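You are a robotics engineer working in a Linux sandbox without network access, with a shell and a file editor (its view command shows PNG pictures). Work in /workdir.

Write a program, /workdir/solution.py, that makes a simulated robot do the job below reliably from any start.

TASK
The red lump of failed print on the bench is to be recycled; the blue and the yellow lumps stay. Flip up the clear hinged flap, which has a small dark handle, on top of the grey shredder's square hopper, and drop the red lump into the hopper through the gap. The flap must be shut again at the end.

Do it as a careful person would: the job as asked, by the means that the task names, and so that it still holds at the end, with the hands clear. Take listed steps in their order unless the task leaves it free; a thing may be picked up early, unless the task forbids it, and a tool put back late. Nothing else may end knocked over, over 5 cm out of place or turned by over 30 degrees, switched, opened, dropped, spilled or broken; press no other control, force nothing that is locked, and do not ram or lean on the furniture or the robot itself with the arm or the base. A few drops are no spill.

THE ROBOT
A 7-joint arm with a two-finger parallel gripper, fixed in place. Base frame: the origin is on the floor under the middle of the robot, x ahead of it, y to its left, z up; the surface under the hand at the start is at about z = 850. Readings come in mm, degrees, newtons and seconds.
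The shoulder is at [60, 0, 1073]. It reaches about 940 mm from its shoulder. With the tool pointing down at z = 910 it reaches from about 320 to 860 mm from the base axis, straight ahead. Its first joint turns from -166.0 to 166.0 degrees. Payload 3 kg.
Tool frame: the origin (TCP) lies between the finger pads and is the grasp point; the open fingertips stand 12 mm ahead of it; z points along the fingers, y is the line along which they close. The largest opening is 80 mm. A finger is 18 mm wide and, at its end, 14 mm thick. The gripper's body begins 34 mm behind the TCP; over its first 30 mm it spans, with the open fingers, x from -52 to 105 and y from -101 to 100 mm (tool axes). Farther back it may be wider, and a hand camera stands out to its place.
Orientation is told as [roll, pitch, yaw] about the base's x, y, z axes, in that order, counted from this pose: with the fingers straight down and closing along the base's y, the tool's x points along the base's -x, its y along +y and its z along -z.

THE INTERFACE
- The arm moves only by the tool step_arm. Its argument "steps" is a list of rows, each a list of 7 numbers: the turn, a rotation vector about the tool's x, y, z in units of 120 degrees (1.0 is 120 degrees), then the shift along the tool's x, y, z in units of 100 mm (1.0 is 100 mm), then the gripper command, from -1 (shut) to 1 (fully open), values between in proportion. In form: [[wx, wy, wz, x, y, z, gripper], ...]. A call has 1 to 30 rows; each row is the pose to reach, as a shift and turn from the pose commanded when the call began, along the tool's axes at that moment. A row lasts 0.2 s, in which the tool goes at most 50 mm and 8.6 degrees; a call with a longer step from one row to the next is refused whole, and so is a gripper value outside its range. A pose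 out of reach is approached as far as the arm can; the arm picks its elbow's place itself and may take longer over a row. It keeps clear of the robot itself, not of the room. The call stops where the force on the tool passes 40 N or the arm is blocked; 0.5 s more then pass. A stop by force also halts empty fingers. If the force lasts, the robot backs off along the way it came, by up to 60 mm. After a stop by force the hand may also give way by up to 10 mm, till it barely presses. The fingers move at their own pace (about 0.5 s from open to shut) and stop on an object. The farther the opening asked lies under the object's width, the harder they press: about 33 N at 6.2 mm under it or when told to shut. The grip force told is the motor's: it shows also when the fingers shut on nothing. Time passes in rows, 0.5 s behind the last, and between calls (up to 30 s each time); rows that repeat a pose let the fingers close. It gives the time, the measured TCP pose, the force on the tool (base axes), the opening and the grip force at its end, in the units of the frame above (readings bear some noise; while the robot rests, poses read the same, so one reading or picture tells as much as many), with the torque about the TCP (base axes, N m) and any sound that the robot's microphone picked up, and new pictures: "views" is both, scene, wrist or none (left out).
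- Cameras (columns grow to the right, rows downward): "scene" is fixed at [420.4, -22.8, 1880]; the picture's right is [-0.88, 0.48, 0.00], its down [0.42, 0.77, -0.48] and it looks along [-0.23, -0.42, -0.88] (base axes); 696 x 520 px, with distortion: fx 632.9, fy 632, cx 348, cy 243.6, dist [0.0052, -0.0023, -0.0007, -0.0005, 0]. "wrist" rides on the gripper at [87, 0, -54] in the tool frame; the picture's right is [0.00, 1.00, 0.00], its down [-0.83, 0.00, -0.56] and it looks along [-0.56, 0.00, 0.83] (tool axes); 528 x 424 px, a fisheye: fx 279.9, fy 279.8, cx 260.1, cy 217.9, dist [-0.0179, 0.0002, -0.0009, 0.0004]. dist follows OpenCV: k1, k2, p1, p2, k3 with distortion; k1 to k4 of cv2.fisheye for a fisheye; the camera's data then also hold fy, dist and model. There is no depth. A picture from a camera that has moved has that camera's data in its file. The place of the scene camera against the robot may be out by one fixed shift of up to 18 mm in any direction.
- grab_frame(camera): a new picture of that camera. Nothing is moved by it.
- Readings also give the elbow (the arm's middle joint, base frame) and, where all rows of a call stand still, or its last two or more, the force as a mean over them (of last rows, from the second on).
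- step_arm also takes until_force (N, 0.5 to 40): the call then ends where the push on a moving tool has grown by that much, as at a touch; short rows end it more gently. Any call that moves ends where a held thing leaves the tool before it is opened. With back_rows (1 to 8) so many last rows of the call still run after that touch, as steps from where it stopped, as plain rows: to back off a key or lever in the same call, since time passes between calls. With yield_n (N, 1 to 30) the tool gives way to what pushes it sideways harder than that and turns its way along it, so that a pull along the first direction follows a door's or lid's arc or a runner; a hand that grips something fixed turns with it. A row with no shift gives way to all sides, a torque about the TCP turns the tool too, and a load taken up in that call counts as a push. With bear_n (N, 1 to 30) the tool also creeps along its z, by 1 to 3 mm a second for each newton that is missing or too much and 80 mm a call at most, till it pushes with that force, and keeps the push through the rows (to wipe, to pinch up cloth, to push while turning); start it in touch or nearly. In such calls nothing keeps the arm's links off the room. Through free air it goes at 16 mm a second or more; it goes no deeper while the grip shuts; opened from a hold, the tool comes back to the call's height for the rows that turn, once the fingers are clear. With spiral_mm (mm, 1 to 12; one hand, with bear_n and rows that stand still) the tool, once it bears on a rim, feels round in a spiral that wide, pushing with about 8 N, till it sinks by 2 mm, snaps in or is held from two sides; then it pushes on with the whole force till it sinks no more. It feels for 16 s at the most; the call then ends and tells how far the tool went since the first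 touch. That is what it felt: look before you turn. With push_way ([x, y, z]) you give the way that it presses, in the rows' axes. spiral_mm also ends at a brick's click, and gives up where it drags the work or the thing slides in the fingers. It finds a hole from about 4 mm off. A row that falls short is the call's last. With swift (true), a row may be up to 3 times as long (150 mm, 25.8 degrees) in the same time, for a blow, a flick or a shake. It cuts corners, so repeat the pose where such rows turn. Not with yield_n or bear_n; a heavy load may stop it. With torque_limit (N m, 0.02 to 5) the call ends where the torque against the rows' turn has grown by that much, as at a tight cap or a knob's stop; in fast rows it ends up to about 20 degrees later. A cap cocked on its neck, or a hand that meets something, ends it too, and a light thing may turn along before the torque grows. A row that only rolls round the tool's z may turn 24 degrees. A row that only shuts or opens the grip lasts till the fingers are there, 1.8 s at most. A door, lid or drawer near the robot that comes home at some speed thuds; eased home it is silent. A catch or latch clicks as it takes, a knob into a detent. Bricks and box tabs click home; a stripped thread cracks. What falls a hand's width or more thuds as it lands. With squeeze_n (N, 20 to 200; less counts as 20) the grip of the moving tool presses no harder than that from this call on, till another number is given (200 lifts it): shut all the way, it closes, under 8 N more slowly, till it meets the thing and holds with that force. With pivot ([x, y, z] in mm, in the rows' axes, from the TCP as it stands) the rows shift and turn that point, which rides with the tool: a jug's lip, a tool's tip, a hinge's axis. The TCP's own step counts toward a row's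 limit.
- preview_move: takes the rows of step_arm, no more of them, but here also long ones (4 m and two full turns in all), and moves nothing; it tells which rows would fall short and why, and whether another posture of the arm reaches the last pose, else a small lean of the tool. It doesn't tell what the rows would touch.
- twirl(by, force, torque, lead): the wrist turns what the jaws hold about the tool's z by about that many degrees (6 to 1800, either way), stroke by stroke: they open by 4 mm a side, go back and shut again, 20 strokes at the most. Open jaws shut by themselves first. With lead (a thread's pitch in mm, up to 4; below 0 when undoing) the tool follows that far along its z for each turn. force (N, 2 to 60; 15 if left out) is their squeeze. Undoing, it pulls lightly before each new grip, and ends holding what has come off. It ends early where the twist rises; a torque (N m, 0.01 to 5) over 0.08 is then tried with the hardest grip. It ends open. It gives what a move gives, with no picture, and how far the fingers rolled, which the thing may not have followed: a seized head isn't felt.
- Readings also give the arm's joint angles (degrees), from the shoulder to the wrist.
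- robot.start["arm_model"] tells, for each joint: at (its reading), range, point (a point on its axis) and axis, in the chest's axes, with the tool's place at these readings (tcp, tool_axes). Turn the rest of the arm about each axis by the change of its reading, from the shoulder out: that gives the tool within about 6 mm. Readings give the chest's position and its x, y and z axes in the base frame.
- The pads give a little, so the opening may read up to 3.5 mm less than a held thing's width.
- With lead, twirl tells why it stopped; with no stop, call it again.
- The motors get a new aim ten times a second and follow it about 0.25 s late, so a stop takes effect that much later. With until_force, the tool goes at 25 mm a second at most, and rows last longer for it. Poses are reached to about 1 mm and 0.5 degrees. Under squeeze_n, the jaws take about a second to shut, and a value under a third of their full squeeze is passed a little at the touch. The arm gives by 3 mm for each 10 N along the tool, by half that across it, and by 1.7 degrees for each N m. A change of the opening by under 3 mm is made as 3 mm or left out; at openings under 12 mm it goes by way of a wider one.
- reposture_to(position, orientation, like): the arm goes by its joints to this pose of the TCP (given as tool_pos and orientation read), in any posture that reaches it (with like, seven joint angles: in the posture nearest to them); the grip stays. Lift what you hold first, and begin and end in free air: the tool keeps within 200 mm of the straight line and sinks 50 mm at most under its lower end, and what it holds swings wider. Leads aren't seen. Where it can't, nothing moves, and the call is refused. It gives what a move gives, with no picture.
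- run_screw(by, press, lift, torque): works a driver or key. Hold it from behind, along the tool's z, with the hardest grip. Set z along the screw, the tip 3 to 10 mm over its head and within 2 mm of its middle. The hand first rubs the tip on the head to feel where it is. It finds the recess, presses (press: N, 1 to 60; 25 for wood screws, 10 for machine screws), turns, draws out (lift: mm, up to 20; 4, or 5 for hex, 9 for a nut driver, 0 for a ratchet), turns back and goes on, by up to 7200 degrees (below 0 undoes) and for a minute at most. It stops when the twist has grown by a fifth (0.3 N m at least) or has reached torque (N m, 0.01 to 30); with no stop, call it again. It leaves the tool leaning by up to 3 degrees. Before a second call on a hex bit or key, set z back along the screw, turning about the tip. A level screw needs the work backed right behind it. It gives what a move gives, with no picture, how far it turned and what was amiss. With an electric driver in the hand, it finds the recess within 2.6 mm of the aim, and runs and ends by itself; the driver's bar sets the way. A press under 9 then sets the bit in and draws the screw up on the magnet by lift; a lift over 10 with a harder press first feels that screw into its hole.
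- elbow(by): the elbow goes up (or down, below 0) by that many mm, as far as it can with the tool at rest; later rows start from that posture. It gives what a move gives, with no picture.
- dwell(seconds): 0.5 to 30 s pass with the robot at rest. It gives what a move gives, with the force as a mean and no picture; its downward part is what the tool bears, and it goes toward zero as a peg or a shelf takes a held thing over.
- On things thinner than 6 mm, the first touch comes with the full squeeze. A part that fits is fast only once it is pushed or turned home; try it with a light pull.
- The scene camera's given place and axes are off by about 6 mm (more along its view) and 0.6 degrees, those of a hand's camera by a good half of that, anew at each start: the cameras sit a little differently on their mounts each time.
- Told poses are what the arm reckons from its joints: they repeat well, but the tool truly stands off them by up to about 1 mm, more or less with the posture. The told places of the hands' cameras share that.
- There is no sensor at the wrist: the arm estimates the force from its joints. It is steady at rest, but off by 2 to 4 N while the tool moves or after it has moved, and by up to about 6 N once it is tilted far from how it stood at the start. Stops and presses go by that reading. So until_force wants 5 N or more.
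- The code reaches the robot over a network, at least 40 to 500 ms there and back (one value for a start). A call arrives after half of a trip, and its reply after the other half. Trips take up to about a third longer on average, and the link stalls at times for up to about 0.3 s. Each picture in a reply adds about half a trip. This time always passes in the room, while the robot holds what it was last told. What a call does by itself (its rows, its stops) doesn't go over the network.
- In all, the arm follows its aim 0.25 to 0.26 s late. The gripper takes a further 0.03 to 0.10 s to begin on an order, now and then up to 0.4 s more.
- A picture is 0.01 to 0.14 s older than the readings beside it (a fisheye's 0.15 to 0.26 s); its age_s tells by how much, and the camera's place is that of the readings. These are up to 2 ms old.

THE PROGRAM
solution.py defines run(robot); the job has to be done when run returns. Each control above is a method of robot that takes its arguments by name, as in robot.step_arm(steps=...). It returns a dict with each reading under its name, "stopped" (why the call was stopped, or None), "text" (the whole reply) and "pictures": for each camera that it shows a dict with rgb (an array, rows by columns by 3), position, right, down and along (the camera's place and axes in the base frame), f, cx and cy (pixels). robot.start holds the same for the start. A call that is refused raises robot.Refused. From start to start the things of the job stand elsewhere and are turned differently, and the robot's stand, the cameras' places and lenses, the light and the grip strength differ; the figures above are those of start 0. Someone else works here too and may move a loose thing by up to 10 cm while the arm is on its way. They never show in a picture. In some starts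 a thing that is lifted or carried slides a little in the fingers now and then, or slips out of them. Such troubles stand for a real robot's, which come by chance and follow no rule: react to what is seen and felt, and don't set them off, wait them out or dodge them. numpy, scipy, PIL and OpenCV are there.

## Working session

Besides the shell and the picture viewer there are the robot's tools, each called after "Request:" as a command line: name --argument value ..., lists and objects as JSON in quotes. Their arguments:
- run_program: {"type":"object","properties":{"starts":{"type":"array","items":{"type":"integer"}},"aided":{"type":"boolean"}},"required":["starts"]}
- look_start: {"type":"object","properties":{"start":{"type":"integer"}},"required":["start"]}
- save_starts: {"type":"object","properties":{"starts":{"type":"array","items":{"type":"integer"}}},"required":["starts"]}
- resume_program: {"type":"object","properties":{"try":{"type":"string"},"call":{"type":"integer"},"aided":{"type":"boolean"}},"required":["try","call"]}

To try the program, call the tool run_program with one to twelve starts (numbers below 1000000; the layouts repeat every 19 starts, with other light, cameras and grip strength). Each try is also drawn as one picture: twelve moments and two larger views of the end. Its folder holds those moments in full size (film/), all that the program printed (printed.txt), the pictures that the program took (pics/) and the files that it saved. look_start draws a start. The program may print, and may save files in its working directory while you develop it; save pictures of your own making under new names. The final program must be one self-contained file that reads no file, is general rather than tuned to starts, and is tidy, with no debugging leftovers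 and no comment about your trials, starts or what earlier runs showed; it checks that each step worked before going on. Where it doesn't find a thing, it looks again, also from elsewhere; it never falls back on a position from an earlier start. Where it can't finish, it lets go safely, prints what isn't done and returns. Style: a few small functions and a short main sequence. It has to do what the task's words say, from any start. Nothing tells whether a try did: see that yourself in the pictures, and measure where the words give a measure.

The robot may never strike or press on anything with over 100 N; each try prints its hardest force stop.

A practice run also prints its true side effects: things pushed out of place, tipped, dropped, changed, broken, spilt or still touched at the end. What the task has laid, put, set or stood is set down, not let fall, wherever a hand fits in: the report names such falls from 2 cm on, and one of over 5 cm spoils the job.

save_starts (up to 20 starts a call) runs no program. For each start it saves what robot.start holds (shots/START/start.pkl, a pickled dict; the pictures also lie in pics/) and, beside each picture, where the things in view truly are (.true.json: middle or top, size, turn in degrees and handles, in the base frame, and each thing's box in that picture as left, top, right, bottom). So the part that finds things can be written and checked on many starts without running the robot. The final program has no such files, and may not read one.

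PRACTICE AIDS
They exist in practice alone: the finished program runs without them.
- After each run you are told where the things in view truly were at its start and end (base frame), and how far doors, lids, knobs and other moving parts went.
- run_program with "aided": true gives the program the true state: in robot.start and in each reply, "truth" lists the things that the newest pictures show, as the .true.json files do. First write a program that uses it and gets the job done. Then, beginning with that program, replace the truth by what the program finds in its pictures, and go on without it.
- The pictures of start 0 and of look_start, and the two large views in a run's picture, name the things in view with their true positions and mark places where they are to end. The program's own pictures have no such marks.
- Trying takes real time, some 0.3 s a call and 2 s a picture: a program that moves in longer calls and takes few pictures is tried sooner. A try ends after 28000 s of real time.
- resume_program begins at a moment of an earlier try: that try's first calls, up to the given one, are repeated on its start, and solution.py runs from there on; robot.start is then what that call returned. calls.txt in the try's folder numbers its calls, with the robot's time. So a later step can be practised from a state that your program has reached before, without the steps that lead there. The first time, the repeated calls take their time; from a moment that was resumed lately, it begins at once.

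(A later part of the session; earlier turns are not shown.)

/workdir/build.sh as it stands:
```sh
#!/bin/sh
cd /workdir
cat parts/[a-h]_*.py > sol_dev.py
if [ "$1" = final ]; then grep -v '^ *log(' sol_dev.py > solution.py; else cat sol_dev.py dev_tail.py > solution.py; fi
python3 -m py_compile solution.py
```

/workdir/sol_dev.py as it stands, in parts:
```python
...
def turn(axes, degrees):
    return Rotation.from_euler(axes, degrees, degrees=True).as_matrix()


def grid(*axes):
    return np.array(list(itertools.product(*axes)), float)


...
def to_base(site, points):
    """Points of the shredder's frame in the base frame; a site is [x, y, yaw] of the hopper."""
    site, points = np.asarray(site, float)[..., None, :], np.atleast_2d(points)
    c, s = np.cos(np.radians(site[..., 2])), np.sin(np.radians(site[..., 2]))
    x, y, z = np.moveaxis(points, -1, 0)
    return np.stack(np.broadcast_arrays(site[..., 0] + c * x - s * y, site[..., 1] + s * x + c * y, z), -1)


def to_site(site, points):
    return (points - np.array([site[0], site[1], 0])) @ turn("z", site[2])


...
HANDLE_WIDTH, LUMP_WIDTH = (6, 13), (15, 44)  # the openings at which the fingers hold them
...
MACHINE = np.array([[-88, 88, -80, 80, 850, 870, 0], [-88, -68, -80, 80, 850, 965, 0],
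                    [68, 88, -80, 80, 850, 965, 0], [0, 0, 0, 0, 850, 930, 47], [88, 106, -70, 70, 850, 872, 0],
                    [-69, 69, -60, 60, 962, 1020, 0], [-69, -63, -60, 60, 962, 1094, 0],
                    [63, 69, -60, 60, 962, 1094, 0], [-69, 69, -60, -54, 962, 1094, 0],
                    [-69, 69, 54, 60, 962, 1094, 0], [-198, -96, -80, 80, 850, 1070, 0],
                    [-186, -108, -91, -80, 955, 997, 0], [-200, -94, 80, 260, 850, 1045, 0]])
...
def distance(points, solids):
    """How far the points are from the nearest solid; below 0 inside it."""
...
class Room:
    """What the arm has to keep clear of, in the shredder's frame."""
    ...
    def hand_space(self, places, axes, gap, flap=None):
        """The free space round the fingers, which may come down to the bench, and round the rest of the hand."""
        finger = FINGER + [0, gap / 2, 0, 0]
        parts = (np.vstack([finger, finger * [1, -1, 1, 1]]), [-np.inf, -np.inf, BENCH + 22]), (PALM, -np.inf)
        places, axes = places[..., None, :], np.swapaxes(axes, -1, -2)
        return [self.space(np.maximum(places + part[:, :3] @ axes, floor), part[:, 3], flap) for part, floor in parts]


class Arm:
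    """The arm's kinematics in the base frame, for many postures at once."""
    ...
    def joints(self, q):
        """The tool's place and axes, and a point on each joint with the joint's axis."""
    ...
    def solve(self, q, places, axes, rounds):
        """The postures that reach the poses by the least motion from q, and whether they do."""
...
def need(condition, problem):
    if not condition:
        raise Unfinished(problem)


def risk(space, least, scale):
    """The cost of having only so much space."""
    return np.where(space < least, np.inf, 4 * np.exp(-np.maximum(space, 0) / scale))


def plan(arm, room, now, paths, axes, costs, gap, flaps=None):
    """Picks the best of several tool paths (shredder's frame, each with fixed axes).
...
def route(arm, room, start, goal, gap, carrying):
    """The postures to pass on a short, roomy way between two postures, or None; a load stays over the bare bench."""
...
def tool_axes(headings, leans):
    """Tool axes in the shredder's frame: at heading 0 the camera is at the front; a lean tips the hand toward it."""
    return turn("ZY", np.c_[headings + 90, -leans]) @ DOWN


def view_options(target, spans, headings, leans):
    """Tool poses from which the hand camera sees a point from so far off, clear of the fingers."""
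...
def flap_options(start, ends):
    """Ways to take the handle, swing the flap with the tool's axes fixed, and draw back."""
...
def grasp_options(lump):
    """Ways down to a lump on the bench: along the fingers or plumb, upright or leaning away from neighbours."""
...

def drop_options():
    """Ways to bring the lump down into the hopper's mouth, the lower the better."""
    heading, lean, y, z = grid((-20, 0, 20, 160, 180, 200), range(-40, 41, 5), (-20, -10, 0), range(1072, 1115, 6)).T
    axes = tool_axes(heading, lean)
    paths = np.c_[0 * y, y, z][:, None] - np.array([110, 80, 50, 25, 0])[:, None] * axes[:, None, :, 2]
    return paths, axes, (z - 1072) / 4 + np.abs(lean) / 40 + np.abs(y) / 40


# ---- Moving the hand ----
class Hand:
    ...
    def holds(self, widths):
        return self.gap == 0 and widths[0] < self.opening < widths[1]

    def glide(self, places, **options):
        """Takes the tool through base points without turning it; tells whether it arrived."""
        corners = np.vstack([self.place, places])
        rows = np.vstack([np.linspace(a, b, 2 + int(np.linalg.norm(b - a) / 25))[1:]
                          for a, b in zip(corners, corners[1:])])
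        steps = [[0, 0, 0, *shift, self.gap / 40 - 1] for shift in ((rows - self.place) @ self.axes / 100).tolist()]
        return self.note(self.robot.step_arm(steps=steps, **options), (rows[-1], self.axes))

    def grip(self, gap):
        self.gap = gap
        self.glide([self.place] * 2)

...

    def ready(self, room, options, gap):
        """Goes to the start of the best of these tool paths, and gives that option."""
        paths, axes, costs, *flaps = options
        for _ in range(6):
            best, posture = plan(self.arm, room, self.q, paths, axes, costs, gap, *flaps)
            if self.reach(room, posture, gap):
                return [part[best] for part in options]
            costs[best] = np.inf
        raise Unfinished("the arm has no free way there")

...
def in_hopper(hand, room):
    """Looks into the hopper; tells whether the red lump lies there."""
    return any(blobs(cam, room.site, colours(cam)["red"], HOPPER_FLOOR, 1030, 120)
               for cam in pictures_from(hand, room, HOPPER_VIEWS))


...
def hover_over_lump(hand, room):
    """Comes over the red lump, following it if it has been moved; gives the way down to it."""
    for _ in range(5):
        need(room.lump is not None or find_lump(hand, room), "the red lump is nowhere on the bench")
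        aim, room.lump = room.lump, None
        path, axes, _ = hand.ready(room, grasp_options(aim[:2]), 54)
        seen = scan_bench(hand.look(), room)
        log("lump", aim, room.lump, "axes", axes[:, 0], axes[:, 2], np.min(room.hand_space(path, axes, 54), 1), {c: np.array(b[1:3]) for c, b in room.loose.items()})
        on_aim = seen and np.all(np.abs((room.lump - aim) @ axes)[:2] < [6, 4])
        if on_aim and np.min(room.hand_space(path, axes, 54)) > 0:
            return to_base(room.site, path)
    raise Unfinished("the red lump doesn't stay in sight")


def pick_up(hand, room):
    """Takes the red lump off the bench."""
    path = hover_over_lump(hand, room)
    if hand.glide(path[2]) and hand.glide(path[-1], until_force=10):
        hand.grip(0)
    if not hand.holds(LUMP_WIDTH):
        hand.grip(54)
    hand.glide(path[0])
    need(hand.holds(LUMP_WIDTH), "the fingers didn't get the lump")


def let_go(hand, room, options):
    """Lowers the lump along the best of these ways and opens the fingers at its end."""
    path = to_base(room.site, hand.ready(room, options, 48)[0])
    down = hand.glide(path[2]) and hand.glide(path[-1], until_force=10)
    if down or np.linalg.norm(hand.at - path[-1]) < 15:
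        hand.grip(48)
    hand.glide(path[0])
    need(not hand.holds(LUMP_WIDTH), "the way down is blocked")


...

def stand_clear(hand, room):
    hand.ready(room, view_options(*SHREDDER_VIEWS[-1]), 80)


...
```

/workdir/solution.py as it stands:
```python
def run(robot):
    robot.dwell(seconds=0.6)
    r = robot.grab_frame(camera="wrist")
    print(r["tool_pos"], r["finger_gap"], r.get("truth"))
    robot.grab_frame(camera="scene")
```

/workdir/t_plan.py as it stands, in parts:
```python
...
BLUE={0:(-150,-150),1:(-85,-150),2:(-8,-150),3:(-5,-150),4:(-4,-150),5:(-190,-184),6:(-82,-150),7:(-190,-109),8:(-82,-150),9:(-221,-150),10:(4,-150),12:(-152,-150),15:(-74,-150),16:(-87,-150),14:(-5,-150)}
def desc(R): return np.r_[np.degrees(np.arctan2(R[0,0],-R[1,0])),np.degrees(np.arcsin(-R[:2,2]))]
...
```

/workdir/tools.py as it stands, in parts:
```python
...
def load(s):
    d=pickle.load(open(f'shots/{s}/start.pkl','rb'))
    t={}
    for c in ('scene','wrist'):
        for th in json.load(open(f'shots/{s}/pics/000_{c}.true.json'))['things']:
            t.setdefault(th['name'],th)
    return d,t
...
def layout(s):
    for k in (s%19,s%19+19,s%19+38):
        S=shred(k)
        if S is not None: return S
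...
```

Request:
resume_program --try "037_start20023" --call 34 --aided true

```text
start 20023: the program crashed; ended at 63 s after 2 calls; force stops 0; side effects: shred lid was changed; scrap1 is still touched; picture: runs/038_start20023/film.png
truly, at the start (base frame, mm): failed print middle [570.0, 460.0, 863.0], turned -11.0 degrees; shredder hopper top [700.0, 250.0, 1015.0], turned -90.0 degrees
truly, at the end (base frame, mm): failed print middle [641.0, 250.0, 1155.0], turned 0.0 degrees; shredder lid middle [736.0, 250.0, 1164.0], turned to 63.7 degrees (shut 0.0, open 100.0); rear shredder rotor middle [726.0, 250.0, 995.0], turned to 0.0 degrees (shut 0.0, open 360.0); plastic shredder power switch middle [615.0, 372.0, 975.0], turned to 7.0 degrees (shut -7.0, open 7.0); plastic shredder run button middle [617.0, 422.0, 980.0], slid to -0.0 (shut 0.0, open 3.0); flake cup middle [700.0, 250.0, 891.0], turned -90.0 degrees; failed print middle [550.0, 337.0, 863.0], turned 50.0 degrees; filament offcut middle [649.0, 102.0, 851.0], turned 30.0 degrees; flake jar middle [540.0, 60.0, 893.0], turned -90.0 degrees; failed print middle [490.0, 387.0, 863.0], turned 100.0 degrees
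truly, parts that move: shredder lid turns from 0 (shut) to 100 (open) degrees: -0 at the start, -0 to 63.7 on the way, 63.7 at the end; front shredder rotor turns from 0 (shut) to 360 (open) degrees: 0 at the start, 0 to 0 on the way, 0 at the end; rear shredder rotor turns from 0 (shut) to 360 (open) degrees: 0 at the start, 0 to 0 on the way, 0 at the end; plastic shredder power switch turns from -7 (shut) to 7 (open) degrees: 7 at the start, 7 to 7 on the way, 7 at the end; plastic shredder run button slides from 0 (shut) to 3 (open) mm: -0 at the start, -0 to -0 on the way, -0 at the end
Traceback (most recent call last):
  File "solution.py", line 4, in run
    print(r["tool_pos"], r["finger_gap"], r.get("truth"))
          ~^^^^^^^^^^^^
KeyError: 'tool_pos'
```

```bash
cd /workdir && ./build.sh && ls runs/038_start20023/pics | tail -4; grep -h HELD runs/*/log.txt | wc -l; for d in $(grep -l HELD runs/*/log.txt); do echo $d; grep HELD $d | cut -c1-45 | tr '\n' ' '; echo; done
```

```text
046_wrist.json
046_wrist.png
19
runs/027_start1340/log.txt
HELD [ 0.2 -0.5  3.2] 32.6 {'size': [36.0, 31 HELD [-0.3  0.3  2.7] 32.6 {'size': [36.0, 31 HELD [ 0.6 -0.5  3.7] 32.6 {'size': [36.0, 31 HELD [ 0.9 -0.3  4. ] 32.6 {'size': [36.0, 31 HELD [0.  0.  2.9] 32.6 {'size': [36.0, 31.0, 
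runs/027_start1345/log.txt
HELD [3.8 0.1 1.8] 32.5 {'size': [36.0, 31.0, HELD [7.4 0.1 1.2] 28.7 {'size': [36.0, 31.0, HELD [8.2 0.7 2.4] 28.7 {'size': [36.0, 31.0, HELD [ 8.6 -0.   2.3] 28.7 {'size': [36.0, 31 HELD [8.  0.8 2.4] 28.7 {'size': [36.0, 31.0, HELD [7.7 0.7 2.3] 28.7 {'size': [36.0, 31.0, 
runs/027_start1348/log.txt
HELD [ 1.3 -0.   2.6] 32.4 {'size': [36.0, 31 HELD [ 1.1 -0.6  2.4] 32.4 {'size': [36.0, 31 HELD [ 2.3 -0.5  3.1] 32.4 {'size': [36.0, 31 HELD [2.2 0.  2.3] 32.4 {'size': [36.0, 31.0, HELD [2.1 0.  3.2] 32.4 {'size': [36.0, 31.0, HELD [ 2.  -0.1  2.8] 32.4 {'size': [36.0, 31 HELD [1.6 0.  2.8] 32.4 {'size': [36.0, 31.0, HELD [1.4 0.4 2.6] 32.4 {'size': [36.0, 31.0, 
```

View /workdir/runs/038_start20023/pics/046_wrist.png

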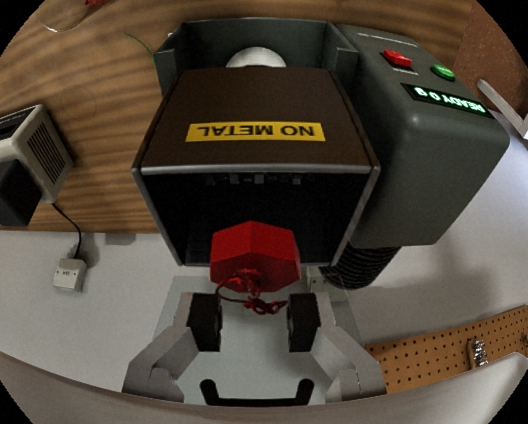

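```bash
cd /workdir && cat > t_gap.py <<'EOF'
import glob, pickle, numpy as np
for d in sorted(glob.glob('runs/0*_*')):
    if int(d[5:8]) < 15: continue
    try: calls = pickle.load(open(d + '/calls.pkl', 'rb'))
    except Exception: continue
    g = [(r['finger_gap'], r['grasp_force'], r['t']) for n, k, r in calls if n in ('step_arm', 'reposture_to') and 15 < r['finger_gap'] < 44 and r['grasp_force'] > 10]
    if g and abs(g[0][0] - g[-1][0]) > 0.5: print(d[5:], [x[0] for x in g], g[0][1], 'dur', round(g[-1][2] - g[0][2], 1))
EOF
python3 t_gap.py; ls -d runs/0{15..37}_* 2>/dev/null | wc -l
```

```text
015_start101 [33.1, 33.1, 33.1, 33.1, 33.1, 32.9, 32.2, 32.2, 32.2] 37.6 dur 14.2
015_start1111 [31.2, 31.2, 31.2, 31.2, 29.2, 29.2, 28.4, 28.4] 25.0 dur 11.9
015_start1212 [32.2, 29.9, 29.9, 29.8, 29.8, 29.8, 29.8, 29.2] 43.0 dur 14.2
015_start202 [29.9, 29.9, 29.9, 29.9, 29.9, 29.9, 29.0, 29.0] 20.6 dur 14.4
015_start808 [32.8, 32.2, 32.2, 32.2, 32.2, 32.2, 31.0] 43.8 dur 10.7
023_start24 [33.8, 33.8, 33.8, 32.6, 32.6, 32.6] 22.5 dur 9.2
023_start55 [30.7, 30.6, 30.6, 30.1, 29.7, 29.7, 29.7, 29.7, 29.0, 29.0] 21.2 dur 21.0
024_start20 [29.2, 29.2, 29.2, 32.0, 31.5, 31.0, 31.0, 31.0, 31.0, 30.5] 39.0 dur 32.1
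024_start21 [32.2, 29.9, 29.9, 29.9] 22.2 dur 7.3
024_start33 [31.6, 31.6, 31.6, 33.4, 33.4, 33.4, 33.4, 33.4, 33.4] 26.9 dur 35.6
025_start1334 [33.8, 33.8, 33.8, 32.5, 32.5, 32.5] 26.4 dur 10.5
025_start1339 [29.1, 28.5, 28.5, 28.5, 28.5, 28.5] 19.7 dur 10.3
026_start1340 [32.6, 32.6, 31.4, 31.4, 28.1, 28.1] 42.0 dur 11.5
026_start1341 [31.0, 31.0, 31.0, 29.7, 29.7, 29.7, 29.7, 29.7] 22.0 dur 15.7
026_start1345 [32.5, 32.5, 32.5, 28.7, 28.7, 28.7] 37.0 dur 10.2
026_start1348 [32.2, 32.2, 29.9, 29.9, 29.9, 29.9, 29.9, 29.9] 25.2 dur 17.8
027_start1345 [32.5, 28.7, 28.7, 28.7, 28.7, 28.7] 36.9 dur 10.7
034_start105 [33.3, 33.3, 33.3, 33.0, 32.3, 32.3] 26.2 dur 11.7
034_start1907 [29.0, 29.0, 28.4, 28.4, 28.4, 28.4, 28.4, 28.4, 28.4, 28.4] 34.9 dur 16.7
037_start20023 [29.1, 27.9, 26.4, 25.8, 25.8, 26.0, 26.0, 26.0, 26.0, 26.0, 26.0, 26.0, 26.2, 26.2, 26.2, 34.2, 34.0, 34.0, 34.0, 34.0, 34.0, 34.0] 39.2 dur 78.6
96
```

```bash
cd /workdir && cat > t_drop.py <<'EOF'
import numpy as np, sol_dev as D
np.set_printoptions(suppress=True, precision=1, linewidth=200)
def options():
    heading, lean, y, z = D.grid((-20, 0, 20, 160, 180, 200), range(-40, 41, 5), (-15, -10, -5, 0, 5), range(1072, 1115, 6)).T
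    axes = D.tool_axes(heading, lean)
    paths = np.c_[0 * y, y, z][:, None] - np.array([110, 80, 55, 35, 15, 0])[:, None] * axes[:, None, :, 2]
    room = D.distance(paths, D.MACHINE).min(1)
    return paths, axes, np.maximum(46 - room, 0) / 2 + (z - 1072) / 12 + np.abs(lean) / 40, np.c_[heading, lean, y, z, room]
paths, axes, costs, info = options()
room = D.Room(np.array([500, 0, -90.]))
for flap in (55, 58, 61, 64, 70, 76, 85):
    f, p = room.hand_space(paths, axes[:, None], 48, np.full(paths.shape[:2], flap))
    c = costs + D.risk(f.min(1), 1, 4) + D.risk(p.min(1), 2, 8) + 2 * D.risk(np.minimum(f, p)[:, 0], 4, 12)
    for i in np.argsort(c)[:3]: print(flap, info[i], round(c[i], 1), f[i].min().round(1), p[i].min().round(1))
EOF
OMP_NUM_THREADS=1 python3 t_drop.py
```

```text
55 [   0.   35.    5. 1078.   40.] 7.1 13.0 4.6
55 [   0.    40.     5.  1084.    39.9] 7.3 13.4 5.4
55 [   0.   30.    5. 1108.   51.] 7.4 20.8 3.8
58 [   0.    35.     5.  1084.    43.2] 5.8 13.8 4.7
58 [   0.    40.     5.  1096.    46.5] 5.9 18.9 2.9
58 [   0.   40.    5. 1090.   43.] 6.0 15.5 6.0
61 [   0.    30.     5.  1078.    43.9] 4.6 13.0 6.8
61 [   0.    30.     5.  1084.    46.2] 4.6 14.3 3.9
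61 [   0.    35.     5.  1090.    46.1] 4.6 16.3 5.4
64 [   0.    30.     5.  1084.    46.2] 3.7 14.3 7.2
64 [   0.    35.     5.  1090.    46.1] 3.8 16.3 9.2
64 [   0.    40.     5.  1096.    46.5] 4.0 18.9 11.4
70 [   0.    30.     5.  1084.    46.2] 2.7 14.3 13.5
70 [   0.    25.     5.  1078.    46.9] 2.8 13.1 10.1
70 [   0.    35.     5.  1090.    46.1] 3.0 16.3 16.6
76 [   0.    20.     0.  1084.    47.9] 2.5 15.4 15.1
76 [   0.   25.    5. 1084.   49.] 2.5 14.8 14.9
76 [   0.    25.     5.  1078.    46.9] 2.6 13.1 10.1
85 [   0.    15.     0.  1078.    48.3] 1.9 13.6 14.5
85 [   0.    10.    -5.  1078.    46.4] 2.0 13.9 16.3
85 [   0.    20.     0.  1084.    47.9] 2.1 15.4 18.4
```

```bash
cd /workdir && python3 - <<'EOF'
def sub(path, old, new):
    s = open(path).read()
    assert s.count(old) == 1, (path, old, s.count(old))
    open(path, 'w').write(s.replace(old, new))
E, H = 'parts/e_plan.py', 'parts/h_job.py'
s = open(E).read()
s = s[:s.index('def drop_options():')] + '''def drop_options():
    """Ways down into the hopper's mouth: low, and far enough from its rim for a lump that hangs off centre."""
    heading, lean, y, z = grid((-20, 0, 20, 160, 180, 200), range(-40, 41, 5), range(-15, 6, 5), range(1072, 1115, 6)).T
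    axes = tool_axes(heading, lean)
    paths = np.c_[0 * y, y, z][:, None] - np.array([110, 80, 55, 35, 15, 0])[:, None] * axes[:, None, :, 2]
    cramped = np.maximum(46 - distance(paths, MACHINE).min(1), 0)
    return paths, axes, cramped / 2 + (z - 1072) / 12 + np.abs(lean) / 40
'''
open(E, 'w').write(s)
sub(H, '''    if hand.glide(path[2]) and hand.glide(path[-1], until_force=10):
        hand.grip(0)
''', '''    if hand.glide(path[-1], until_force=10):
        hand.grip(0)
''')
s = open(H).read()
a, b = s.index('def let_go('), s.index('def stand_clear(')
s = s[:a] + '''def let_go(hand, room, options, slack):
    """Lowers the lump along the best of these ways, and opens the fingers unless it touches over so much too early."""
    path = to_base(room.site, hand.ready(room, options, 48)[0])
    hand.glide(path[-1], until_force=10)
    if np.linalg.norm(hand.at - path[-1]) < slack:
        hand.grip(48)
    hand.glide(path[0])
    need(not hand.holds(LUMP_WIDTH), "the way down is blocked")


def put_back(hand, room):
    """Sets the lump down where it was taken from."""
    let_go(hand, room, grasp_options(room.lump[:2]), 35)


def feed_lump(hand, room):
    """Brings the red lump into the hopper from wherever it is by now; one still in the fingers is gripped afresh."""
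    if hand.holds(LUMP_WIDTH):
        put_back(hand, room)
    if room.lump is None and in_hopper(hand, room):
        return
    pick_up(hand, room)
    let_go(hand, room, drop_options(), 15)
    need(in_hopper(hand, room), "the red lump isn't seen in the hopper")


''' + s[b:]
open(H, 'w').write(s)
EOF
./build.sh && awk 'length > 120 && !/log\(/ {print FILENAME": "FNR": "length}' sol_dev.py; time OMP_NUM_THREADS=1 python3 t_plan.py 0 | sed -e 's/carry [^|]*| //' -e 's/grasp [^|]*| //' | cut -c1-200
```

```text
0 [-261. -163.] flap 85 | ymin -163 jar 196 | drop [ -0.  -0. -15.] [14. 14.] z1078
1 [  43. -192.] flap 85 | ymin -192 jar 146 | drop [ -0.  -0. -15.] [14. 14.] z1078
2 [  92. -207.] flap 85 | ymin -207 jar 154 | drop [ -0.  -0. -15.] [14. 14.] z1078
3 [ 282. -196.] flap 70 | ymin -205 jar 3 | drop [ -0.  -0. -30.] [14. 14.] z1084
4 [ 283. -195.] flap 85 | ymin -178 jar 92 | drop [ -0.  -0. -15.] [14. 14.] z1078
5 [ -83. -104.] flap 61 | ymin -160 jar 215 | drop [ -0.  -0. -35.] [16.  5.] z1090
6 [  79. -174.] flap 85 | ymin -199 jar 158 | drop [ -0.  -0. -15.] [14. 14.] z1078
7 [  84. -173.] flap 79 | ymin -186 jar 116 | drop [ -0.  -0. -20.] [15. 18.] z1084 | bench4 HIDDEN
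8 [  50. -175.] flap 85 | ymin -197 jar 169 | drop [ -0.  -0. -15.] [14. 14.] z1078
9 [ -51. -243.] flap 85 | ymin -232 jar 196 | drop [ -0.  -0. -15.] [14. 14.] z1078
10 [ 116. -222.] flap 76 | ymin -222 jar 94 | drop [ -0.  -0. -25.] [15. 15.] z1084
11 [  63. -154.] flap 85 | ymin -186 jar 166 | drop [ -0.  -0. -15.] [14. 14.] z1078
12 [-255.  -86.] flap 61 | ymin -220 jar 190 | drop [ -0.  -0. -35.] [16.  5.] z1090
13 [  41. -253.] flap 85 | ymin -236 jar 193 | drop [ -0.  -0. -15.] [14. 14.] z1078
14 [-145. -151.] flap 85 | ymin -176 jar 230 | drop [ -0.  -0. -15.] [14. 14.] z1078
15 [  20. -102.] flap 85 | ymin -160 jar 169 | drop [ -0.  -0. -15.] [14. 14.] z1078
16 [-210. -130.] flap 64 | ymin -164 jar 191 | drop [ -0.  -0. -30.] [14.  7.] z1084
17 [ 172. -237.] flap 85 | ymin -237 jar 61 | drop [ -0.  -0. -20.] [15. 18.] z1084
18 [ 270. -187.] flap 79 | ymin -187 jar 3 | drop [ -0.  -0. -20.] [15. 18.] z1084
real	1m21.946s
user	2m28.611s
sys	0m4.618s
```

```bash
cd /workdir && cat > t_carry.py <<'EOF'
from tools import *
import sol_dev as D, time, sys, os
from t_plan import BLUE, desc
from multiprocessing import Pool
def one(job):
    s, mode = job
    D.log = lambda *a: None
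    d,t=load(s); S=layout(s); arm=D.Arm(d); room=D.Room(S); st={'q':np.array(d['joint angles'])}
    lump=D.to_site(S,np.array(t['failed print']['centre'])); bx,by=BLUE.get(s%19,(-80,-150))
    room.loose={'f':[189,189,-160,-160,850,937,44],'p':[428,428,-170,-170,850,935,42],'b':[bx,bx,by,by,850,880,19],'y':[bx-50,bx-50,by-60,by-60,850,880,20]}
    def do(opt,gap,carry=False,like=None,go=True):
        paths,axes,costs,*fl=opt
        for k in range(6):
            i,g=D.plan(arm,room,st['q'] if like is None else like,paths,axes,costs,gap,*fl)
            w=D.route(arm,room,st['q'],g,gap,carry) if go else [g]
            if w: break
            costs[i]=np.inf
        ww=np.array([st['q'],*w]); n=sum(1+int(np.abs(b-a).max()/45) for a,b in zip(ww,ww[1:]))
        qq=np.vstack([np.linspace(a,b,30) for a,b in zip(ww,ww[1:])]); at=D.to_site(S,arm.joints(qq)[0])
        q=g
        for p in list(paths[i])+([] if fl else list(paths[i][::-1])): q=arm.solve(q[None],D.to_base(S,p),D.turn('z',S[2])@axes[i],5)[0][0]
        st['q']=q
        if fl: room.flap=fl[0][i][-1]
        return n, np.linalg.norm(np.diff(at,axis=0),axis=1).sum(), desc(axes[i]), np.min(room.hand_space(paths[i],axes[i],gap),1), np.hypot(at[:,0]-189,at[:,1]+160).min()
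    for v in D.SHREDDER_VIEWS:
        try: do(D.view_options(*v),80,go=False)
        except D.Unfinished: pass
    do(D.flap_options(0,np.arange(88,54,-3)),22,go=False)
    q0=st['q']; out='%2d '%s
    for mode in (0,1):
        st['q']=q0
        like=D.plan(arm,room,q0,*D.drop_options(),48)[1] if mode else None
        g=do(D.grasp_options(lump[:2]),54,like=like); c=do(D.drop_options(),48,True)
        out+=' || go %d grasp %s %s carry %d calls %.0f mm jar %.0f'%(g[0],g[2],g[3],c[0],c[1],c[4])
    return out
if __name__=='__main__':
    with Pool(2) as p:
        for r in p.imap(one,[(s,0) for s in [*range(19)]]): print(r,flush=True)
EOF
time OMP_NUM_THREADS=1 python3 t_carry.py
```

```text
 0  || go 3 grasp [100.  -0.  -0.] [19. 29.] carry 4 calls 466 mm jar 196 || go 5 grasp [-0. -0. -0.] [19. 22.] carry 2 calls 441 mm jar 230
 1  || go 4 grasp [140.  -0.  -0.] [19. 26.] carry 6 calls 367 mm jar 146 || go 5 grasp [-30.  -0.  -0.] [19. 29.] carry 2 calls 359 mm jar 149
 2  || go 3 grasp [ 90. -30.   0.] [19. 21.] carry 3 calls 376 mm jar 154 || go 3 grasp [ 90. -30.   0.] [19. 21.] carry 3 calls 376 mm jar 154
 3  || go 2 grasp [70. 14. -5.] [19. 18.] carry 4 calls 495 mm jar 3 || go 2 grasp [70. 14. -5.] [19. 18.] carry 4 calls 495 mm jar 3
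 4  || go 4 grasp [-60.  17.  10.] [19. 16.] carry 2 calls 461 mm jar 92 || go 3 grasp [-60.  17.  10.] [19. 16.] carry 3 calls 461 mm jar 92
 5  || go 4 grasp [ -0.  -0. -32.] [11.  4.] carry 2 calls 362 mm jar 215 || go 4 grasp [ -0.  -0. -32.] [11.  4.] carry 2 calls 326 mm jar 190
 6  || go 4 grasp [120. -26. -14.] [19. 22.] carry 4 calls 373 mm jar 158 || go 4 grasp [120. -26. -14.] [19. 22.] carry 4 calls 373 mm jar 158
 7  || go 4 grasp [140.  -6.  -8.] [19. 14.] carry 6 calls 383 mm jar 116 || go 4 grasp [140.  -6.  -8.] [19. 14.] carry 6 calls 384 mm jar 116
 8  || go 3 grasp [130. -15. -13.] [19. 35.] carry 4 calls 363 mm jar 169 || go 3 grasp [130. -15. -13.] [19. 35.] carry 4 calls 363 mm jar 169
 9  || go 4 grasp [50. -8.  6.] [19. 49.] carry 2 calls 344 mm jar 196 || go 4 grasp [20. -3.  9.] [19. 49.] carry 2 calls 339 mm jar 196
10  || go 4 grasp [-50. -15. -13.] [19. 20.] carry 2 calls 348 mm jar 94 || go 4 grasp [-50. -15. -13.] [19. 20.] carry 2 calls 348 mm jar 94
11  || go 4 grasp [130. -23. -19.] [19. 28.] carry 4 calls 369 mm jar 166 || go 4 grasp [130. -23. -19.] [19. 28.] carry 4 calls 369 mm jar 166
12  || go 2 grasp [-30.  -7. -13.] [19. 21.] carry 4 calls 538 mm jar 190 || go 2 grasp [-30.  -7. -13.] [19. 21.] carry 4 calls 538 mm jar 190
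13  || go 2 grasp [ 60. -17.  10.] [19. 41.] carry 3 calls 342 mm jar 193 || go 2 grasp [ 60. -17.  10.] [19. 41.] carry 3 calls 342 mm jar 193
14  || go 5 grasp [ 10.   3. -15.] [19. 28.] carry 2 calls 391 mm jar 230 || go 5 grasp [ 10.   3. -15.] [19. 28.] carry 2 calls 391 mm jar 230
15  || go 6 grasp [ -0.  -0. -15.] [11. 13.] carry 3 calls 364 mm jar 169 || go 6 grasp [ -0.  -0. -15.] [11. 13.] carry 3 calls 364 mm jar 169
16  || go 4 grasp [-10.  -3. -20.] [19. 19.] carry 2 calls 393 mm jar 191 || go 4 grasp [-10.  -3. -20.] [19. 19.] carry 2 calls 393 mm jar 191
17  || go 3 grasp [170.  -5. -29.] [19. 17.] carry 6 calls 434 mm jar 61 || go 4 grasp [-10.  -6. -34.] [19. 19.] carry 2 calls 382 mm jar 60
18  || go 2 grasp [70. 23. -8.] [19. 15.] carry 4 calls 467 mm jar 3 || go 2 grasp [70. 23. -8.] [19. 15.] carry 4 calls 467 mm jar 2
real	1m58.816s
user	3m35.807s
sys	0m8.478s
```

```bash
cd /workdir && python3 - <<'EOF'
def sub(path, old, new):
    s = open(path).read()
    assert s.count(old) == 1, (path, old, s.count(old))
    open(path, 'w').write(s.replace(old, new))
E, F, H = 'parts/e_plan.py', 'parts/f_hand.py', 'parts/h_job.py'
sub(F, '''    def ready(self, room, options, gap):
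        """Goes to the start of the best of these tool paths, and gives that option."""
''', '''    def ready(self, room, options, gap, like=None):
        """Goes to the start of the best of these tool paths, near its posture or the one given; gives that option."""
''')
sub(F, 'plan(self.arm, room, self.q, paths', 'plan(self.arm, room, self.q if like is None else like, paths')
sub(H, '''gives the way down to it."""
''', '''gives the way down to it."""
    _, at_hopper = plan(hand.arm, room, hand.q, *drop_options(), 48)
''')
sub(H, 'grasp_options(aim[:2]), 54)', 'grasp_options(aim[:2]), 54, like=at_hopper)')
EOF
cp dev_tail_watch.py dev_tail.py && ./build.sh && awk 'length > 120 && !/log\(/ {print FILENAME": "FNR": "length}' sol_dev.py
```

```text
(no output)
```

Request:
run_program --starts '[20023,1340,1111,55,24,10006,1341,10001]' --aided true

```text
start 20023: the program ran to its end; ended at 111 s after 63 calls; force stops 0; side effects: none; picture: runs/039_start20023/film.png
truly, at the start (base frame, mm): failed print middle [570.0, 460.0, 863.0], turned -11.0 degrees; shredder hopper top [700.0, 250.0, 1015.0], turned -90.0 degrees
truly, at the end (base frame, mm): failed print middle [727.0, 254.0, 1033.0], turned -2.0 degrees; shredder lid middle [696.0, 250.0, 1101.0], turned to -0.0 degrees (shut 0.0, open 100.0); plastic shredder power switch middle [615.0, 372.0, 975.0], turned to 7.0 degrees (shut -7.0, open 7.0); rear shredder rotor middle [726.0, 250.0, 995.0], turned to -0.0 degrees (shut 0.0, open 360.0); plastic shredder run button middle [617.0, 422.0, 980.0], slid to -0.0 (shut 0.0, open 3.0); flake cup middle [700.0, 250.0, 891.0], turned -90.0 degrees; failed print middle [550.0, 337.0, 863.0], turned 50.0 degrees
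truly, parts that move: shredder lid turns from 0 (shut) to 100 (open) degrees: -0 at the start, -0 to 63.6 on the way, -0 at the end; front shredder rotor turns from 0 (shut) to 360 (open) degrees: 0 at the start, 0 to 0 on the way, 0 at the end; rear shredder rotor turns from 0 (shut) to 360 (open) degrees: 0 at the start, 0 to 0 on the way, -0 at the end; plastic shredder power switch turns from -7 (shut) to 7 (open) degrees: 7 at the start, 7 to 7 on the way, 7 at the end; plastic shredder run button slides from 0 (shut) to 3 (open) mm: -0 at the start, -0 to -0 on the way, -0 at the end

start 1340: the program ran to its end; ended at 114 s after 61 calls; force stops 0; side effects: none; picture: runs/039_start1340/film.png
truly, at the start (base frame, mm): failed print middle [345.0, 597.0, 863.0], turned 49.0 degrees; shredder hopper top [106.0, 672.0, 1015.0], turned 45.0 degrees
truly, at the end (base frame, mm): failed print middle [92.0, 658.0, 1024.0], turned -8.0 degrees; shredder lid middle [109.0, 669.0, 1101.0], turned to -0.0 degrees (shut 0.0, open 100.0); front shredder rotor middle [124.0, 653.0, 995.0], turned to 0.0 degrees (shut 0.0, open 360.0); plastic shredder power switch middle [80.0, 525.0, 975.0], turned to 7.0 degrees (shut -7.0, open 7.0); rear shredder rotor middle [88.0, 690.0, 995.0], turned to 0.1 degrees (shut 0.0, open 360.0); plastic shredder run button middle [43.0, 491.0, 980.0], slid to -0.0 (shut 0.0, open 3.0); failed print middle [215.0, 569.0, 863.0], turned -175.0 degrees; flake cup middle [106.0, 672.0, 891.0], turned 45.0 degrees; failed print middle [222.0, 491.0, 863.0], turned -125.0 degrees
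truly, parts that move: shredder lid turns from 0 (shut) to 100 (open) degrees: -0 at the start, -0 to 75.4 on the way, -0 at the end; front shredder rotor turns from 0 (shut) to 360 (open) degrees: 0 at the start, 0 to 0 on the way, 0 at the end; plastic shredder power switch turns from -7 (shut) to 7 (open) degrees: 7 at the start, 7 to 7 on the way, 7 at the end; rear shredder rotor turns from 0 (shut) to 360 (open) degrees: 0 at the start, 0 to 0.1 on the way, 0.1 at the end; plastic shredder run button slides from 0 (shut) to 3 (open) mm: -0 at the start, -0 to -0 on the way, -0 at the end; filament extruder heater switch turns from -7 (shut) to 7 (open) degrees: -7 at the start, -7 to -7 on the way, -7 at the end

start 1111: the program ran to its end; ended at 102 s after 62 calls; force stops 0; side effects: none; picture: runs/039_start1111/film.png
truly, at the start (base frame, mm): failed print middle [257.0, 301.0, 863.0], turned -70.0 degrees; shredder hopper top [500.0, 250.0, 1015.0], turned -90.0 degrees
truly, at the end (base frame, mm): failed print middle [500.0, 246.0, 1024.0], turned -42.0 degrees; shredder hopper top [500.0, 250.0, 1015.0], turned -90.0 degrees; shredder lid middle [496.0, 250.0, 1101.0], turned to -0.0 degrees (shut 0.0, open 100.0); front shredder rotor middle [474.0, 250.0, 995.0], turned to 0.0 degrees (shut 0.0, open 360.0); plastic shredder power switch middle [415.0, 372.0, 975.0], turned to 7.0 degrees (shut -7.0, open 7.0); rear shredder rotor middle [526.0, 250.0, 995.0], turned to 0.0 degrees (shut 0.0, open 360.0); plastic shredder run button middle [417.0, 422.0, 980.0], slid to -0.0 (shut 0.0, open 3.0); flake cup middle [500.0, 250.0, 891.0], turned -90.0 degrees
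truly, parts that move: shredder lid turns from 0 (shut) to 100 (open) degrees: -0 at the start, -0 to 84.4 on the way, -0 at the end; front shredder rotor turns from 0 (shut) to 360 (open) degrees: 0 at the start, 0 to 0 on the way, 0 at the end; rear shredder rotor turns from 0 (shut) to 360 (open) degrees: 0 at the start, 0 to 0 on the way, 0 at the end; plastic shredder power switch turns from -7 (shut) to 7 (open) degrees: 7 at the start, 7 to 7 on the way, 7 at the end; plastic shredder run button slides from 0 (shut) to 3 (open) mm: -0 at the start, -0 to -0 on the way, -0 at the end

start 55: the program ran to its end; ended at 117 s after 64 calls; force stops 0; side effects: none; picture: runs/039_start55/film.png
truly, at the start (base frame, mm): failed print middle [607.0, 484.0, 863.0], turned 16.0 degrees; shredder hopper top [318.0, 530.0, 1015.0], turned 45.0 degrees; shredder lid middle [321.0, 527.0, 1101.0], turned to -0.0 degrees (shut 0.0, open 100.0); plastic shredder run button middle [255.0, 350.0, 980.0], slid to -0.0 (shut 0.0, open 3.0); rear shredder rotor middle [300.0, 549.0, 995.0], turned to 0.0 degrees (shut 0.0, open 360.0); plastic shredder power switch middle [292.0, 384.0, 975.0], turned to 7.0 degrees (shut -7.0, open 7.0); front shredder rotor middle [337.0, 512.0, 995.0], turned to 0.0 degrees (shut 0.0, open 360.0)
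truly, at the end (base frame, mm): failed print middle [321.0, 532.0, 1024.0], turned 95.0 degrees; shredder lid middle [321.0, 527.0, 1101.0], turned to -0.0 degrees (shut 0.0, open 100.0); plastic shredder power switch middle [292.0, 384.0, 975.0], turned to 7.0 degrees (shut -7.0, open 7.0); rear shredder rotor middle [300.0, 549.0, 995.0], turned to -0.0 degrees (shut 0.0, open 360.0); plastic shredder run button middle [255.0, 350.0, 980.0], slid to -0.0 (shut 0.0, open 3.0); failed print middle [374.0, 374.0, 863.0], turned -175.0 degrees; flake cup middle [318.0, 530.0, 891.0], turned 45.0 degrees; failed print middle [381.0, 296.0, 863.0], turned -125.0 degrees
truly, parts that move: shredder lid turns from 0 (shut) to 100 (open) degrees: -0 at the start, -0 to 85.4 on the way, -0 at the end; plastic shredder run button slides from 0 (shut) to 3 (open) mm: -0 at the start, -0 to -0 on the way, -0 at the end; rear shredder rotor turns from 0 (shut) to 360 (open) degrees: 0 at the start, 0 to 0 on the way, -0 at the end; plastic shredder power switch turns from -7 (shut) to 7 (open) degrees: 7 at the start, 7 to 7 on the way, 7 at the end; front shredder rotor turns from 0 (shut) to 360 (open) degrees: 0 at the start, 0 to 0 on the way, -0 at the end; filament extruder heater switch turns from -7 (shut) to 7 (open) degrees: -7 at the start, -7 to -7 on the way, -7 at the end; filament extruder auger switch turns from -7 (shut) to 7 (open) degrees: -7 at the start, -7 to -7 on the way, -7 at the end

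start 24: the program ran to its end; ended at 115 s after 66 calls; force stops 0; side effects: none; picture: runs/039_start24/film.png
truly, at the start (base frame, mm): failed print middle [45.0, 727.0, 863.0], turned -107.0 degrees
truly, at the end (base frame, mm): failed print middle [150.0, 734.0, 1034.0], turned -104.0 degrees; shredder lid middle [174.0, 739.0, 1101.0], turned to -0.0 degrees (shut 0.0, open 100.0); front shredder rotor middle [158.0, 724.0, 995.0], turned to -0.1 degrees (shut 0.0, open 360.0); plastic shredder power switch middle [30.0, 768.0, 975.0], turned to 7.0 degrees (shut -7.0, open 7.0); rear shredder rotor middle [195.0, 761.0, 995.0], turned to -0.0 degrees (shut 0.0, open 360.0); plastic shredder run button middle [-4.0, 805.0, 980.0], slid to -0.0 (shut 0.0, open 3.0); flake cup middle [177.0, 742.0, 891.0], turned -45.0 degrees
truly, parts that move: shredder lid turns from 0 (shut) to 100 (open) degrees: -0 at the start, -0 to 60.8 on the way, -0 at the end; front shredder rotor turns from 0 (shut) to 360 (open) degrees: 0 at the start, -0.1 to 0 on the way, -0.1 at the end; rear shredder rotor turns from 0 (shut) to 360 (open) degrees: 0 at the start, 0 to 0 on the way, -0 at the end; plastic shredder power switch turns from -7 (shut) to 7 (open) degrees: 7 at the start, 7 to 7 on the way, 7 at the end; plastic shredder run button slides from 0 (shut) to 3 (open) mm: -0 at the start, -0 to -0 on the way, -0 at the end

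start 10006: the program ran to its end; ended at 109 s after 66 calls; force stops 1, the hardest at 40 N; side effects: none; picture: runs/039_start10006/film.png
truly, at the start (base frame, mm): failed print middle [360.0, 579.0, 863.0], turned -48.0 degrees; shredder hopper top [601.0, 460.0, 1015.0], turned -45.0 degrees
truly, at the end (base frame, mm): shredder lid middle [598.0, 456.0, 1101.0], turned to -0.0 degrees (shut 0.0, open 100.0); plastic shredder power switch middle [454.0, 485.0, 975.0], turned to 7.0 degrees (shut -7.0, open 7.0); rear shredder rotor middle [619.0, 478.0, 995.0], turned to -0.1 degrees (shut 0.0, open 360.0); plastic shredder run button middle [421.0, 523.0, 980.0], slid to -0.0 (shut 0.0, open 3.0); flake cup middle [601.0, 460.0, 891.0], turned -45.0 degrees
truly, parts that move: shredder lid turns from 0 (shut) to 100 (open) degrees: -0 at the start, -0 to 60.4 on the way, -0 at the end; front shredder rotor turns from 0 (shut) to 360 (open) degrees: 0 at the start, 0 to 0 on the way, 0 at the end; plastic shredder power switch turns from -7 (shut) to 7 (open) degrees: 7 at the start, 7 to 7 on the way, 7 at the end; rear shredder rotor turns from 0 (shut) to 360 (open) degrees: 0 at the start, -0.1 to 0 on the way, -0.1 at the end; plastic shredder run button slides from 0 (shut) to 3 (open) mm: -0 at the start, -0 to -0 on the way, -0 at the end

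start 1341: the program ran to its end; ended at 117 s after 67 calls; force stops 0; side effects: none; picture: runs/039_start1341/film.png
truly, at the start (base frame, mm): failed print middle [296.0, 237.0, 863.0], turned 141.0 degrees; shredder hopper top [450.0, 300.0, 1015.0], turned -90.0 degrees; shredder lid middle [446.0, 300.0, 1101.0], turned to -0.0 degrees (shut 0.0, open 100.0); plastic shredder run button middle [367.0, 472.0, 980.0], slid to -0.0 (shut 0.0, open 3.0); plastic shredder power switch middle [365.0, 422.0, 975.0], turned to 7.0 degrees (shut -7.0, open 7.0); front shredder rotor middle [424.0, 300.0, 995.0], turned to 0.0 degrees (shut 0.0, open 360.0)
truly, at the end (base frame, mm): failed print middle [450.0, 292.0, 1024.0], turned -40.0 degrees; shredder hopper top [450.0, 300.0, 1015.0], turned -90.0 degrees; shredder lid middle [446.0, 300.0, 1101.0], turned to -0.0 degrees (shut 0.0, open 100.0); front shredder rotor middle [424.0, 300.0, 995.0], turned to -0.0 degrees (shut 0.0, open 360.0); plastic shredder power switch middle [365.0, 422.0, 975.0], turned to 7.0 degrees (shut -7.0, open 7.0); rear shredder rotor middle [476.0, 300.0, 995.0], turned to 0.0 degrees (shut 0.0, open 360.0); plastic shredder run button middle [367.0, 472.0, 980.0], slid to -0.0 (shut 0.0, open 3.0); flake cup middle [450.0, 300.0, 891.0], turned -90.0 degrees; failed print middle [300.0, 415.0, 863.0], turned 50.0 degrees
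truly, parts that move: shredder lid turns from 0 (shut) to 100 (open) degrees: -0 at the start, -0 to 85.5 on the way, -0 at the end; plastic shredder run button slides from 0 (shut) to 3 (open) mm: -0 at the start, -0 to -0 on the way, -0 at the end; plastic shredder power switch turns from -7 (shut) to 7 (open) degrees: 7 at the start, 7 to 7 on the way, 7 at the end; front shredder rotor turns from 0 (shut) to 360 (open) degrees: 0 at the start, 0 to 0 on the way, -0 at the end; rear shredder rotor turns from 0 (shut) to 360 (open) degrees: 0 at the start, 0 to 0 on the way, 0 at the end

start 10001: the program ran to its end; ended at 124 s after 68 calls; force stops 0; side effects: none; picture: runs/039_start10001/film.png
truly, at the start (base frame, mm): failed print middle [327.0, 466.0, 863.0], turned -98.0 degrees; shredder hopper top [500.0, 550.0, 1015.0], turned -90.0 degrees; shredder lid middle [496.0, 550.0, 1101.0], turned to -0.0 degrees (shut 0.0, open 100.0)
truly, at the end (base frame, mm): failed print middle [501.0, 572.0, 1025.0], turned -82.0 degrees; shredder hopper top [500.0, 550.0, 1015.0], turned -90.0 degrees; shredder lid middle [496.0, 550.0, 1101.0], turned to -0.0 degrees (shut 0.0, open 100.0); front shredder rotor middle [474.0, 550.0, 995.0], turned to -0.0 degrees (shut 0.0, open 360.0); plastic shredder power switch middle [415.0, 672.0, 975.0], turned to 7.0 degrees (shut -7.0, open 7.0); rear shredder rotor middle [526.0, 550.0, 995.0], turned to -0.0 degrees (shut 0.0, open 360.0); plastic shredder run button middle [417.0, 722.0, 980.0], slid to -0.0 (shut 0.0, open 3.0); flake cup middle [500.0, 550.0, 891.0], turned -90.0 degrees
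truly, parts that move: shredder lid turns from 0 (shut) to 100 (open) degrees: -0 at the start, -0 to 78.4 on the way, -0 at the end; front shredder rotor turns from 0 (shut) to 360 (open) degrees: 0 at the start, 0 to 0 on the way, -0 at the end; rear shredder rotor turns from 0 (shut) to 360 (open) degrees: 0 at the start, 0 to 0 on the way, -0 at the end; plastic shredder power switch turns from -7 (shut) to 7 (open) degrees: 7 at the start, 7 to 7 on the way, 7 at the end; plastic shredder run button slides from 0 (shut) to 3 (open) mm: -0 at the start, -0 to -0 on the way, -0 at the end
```

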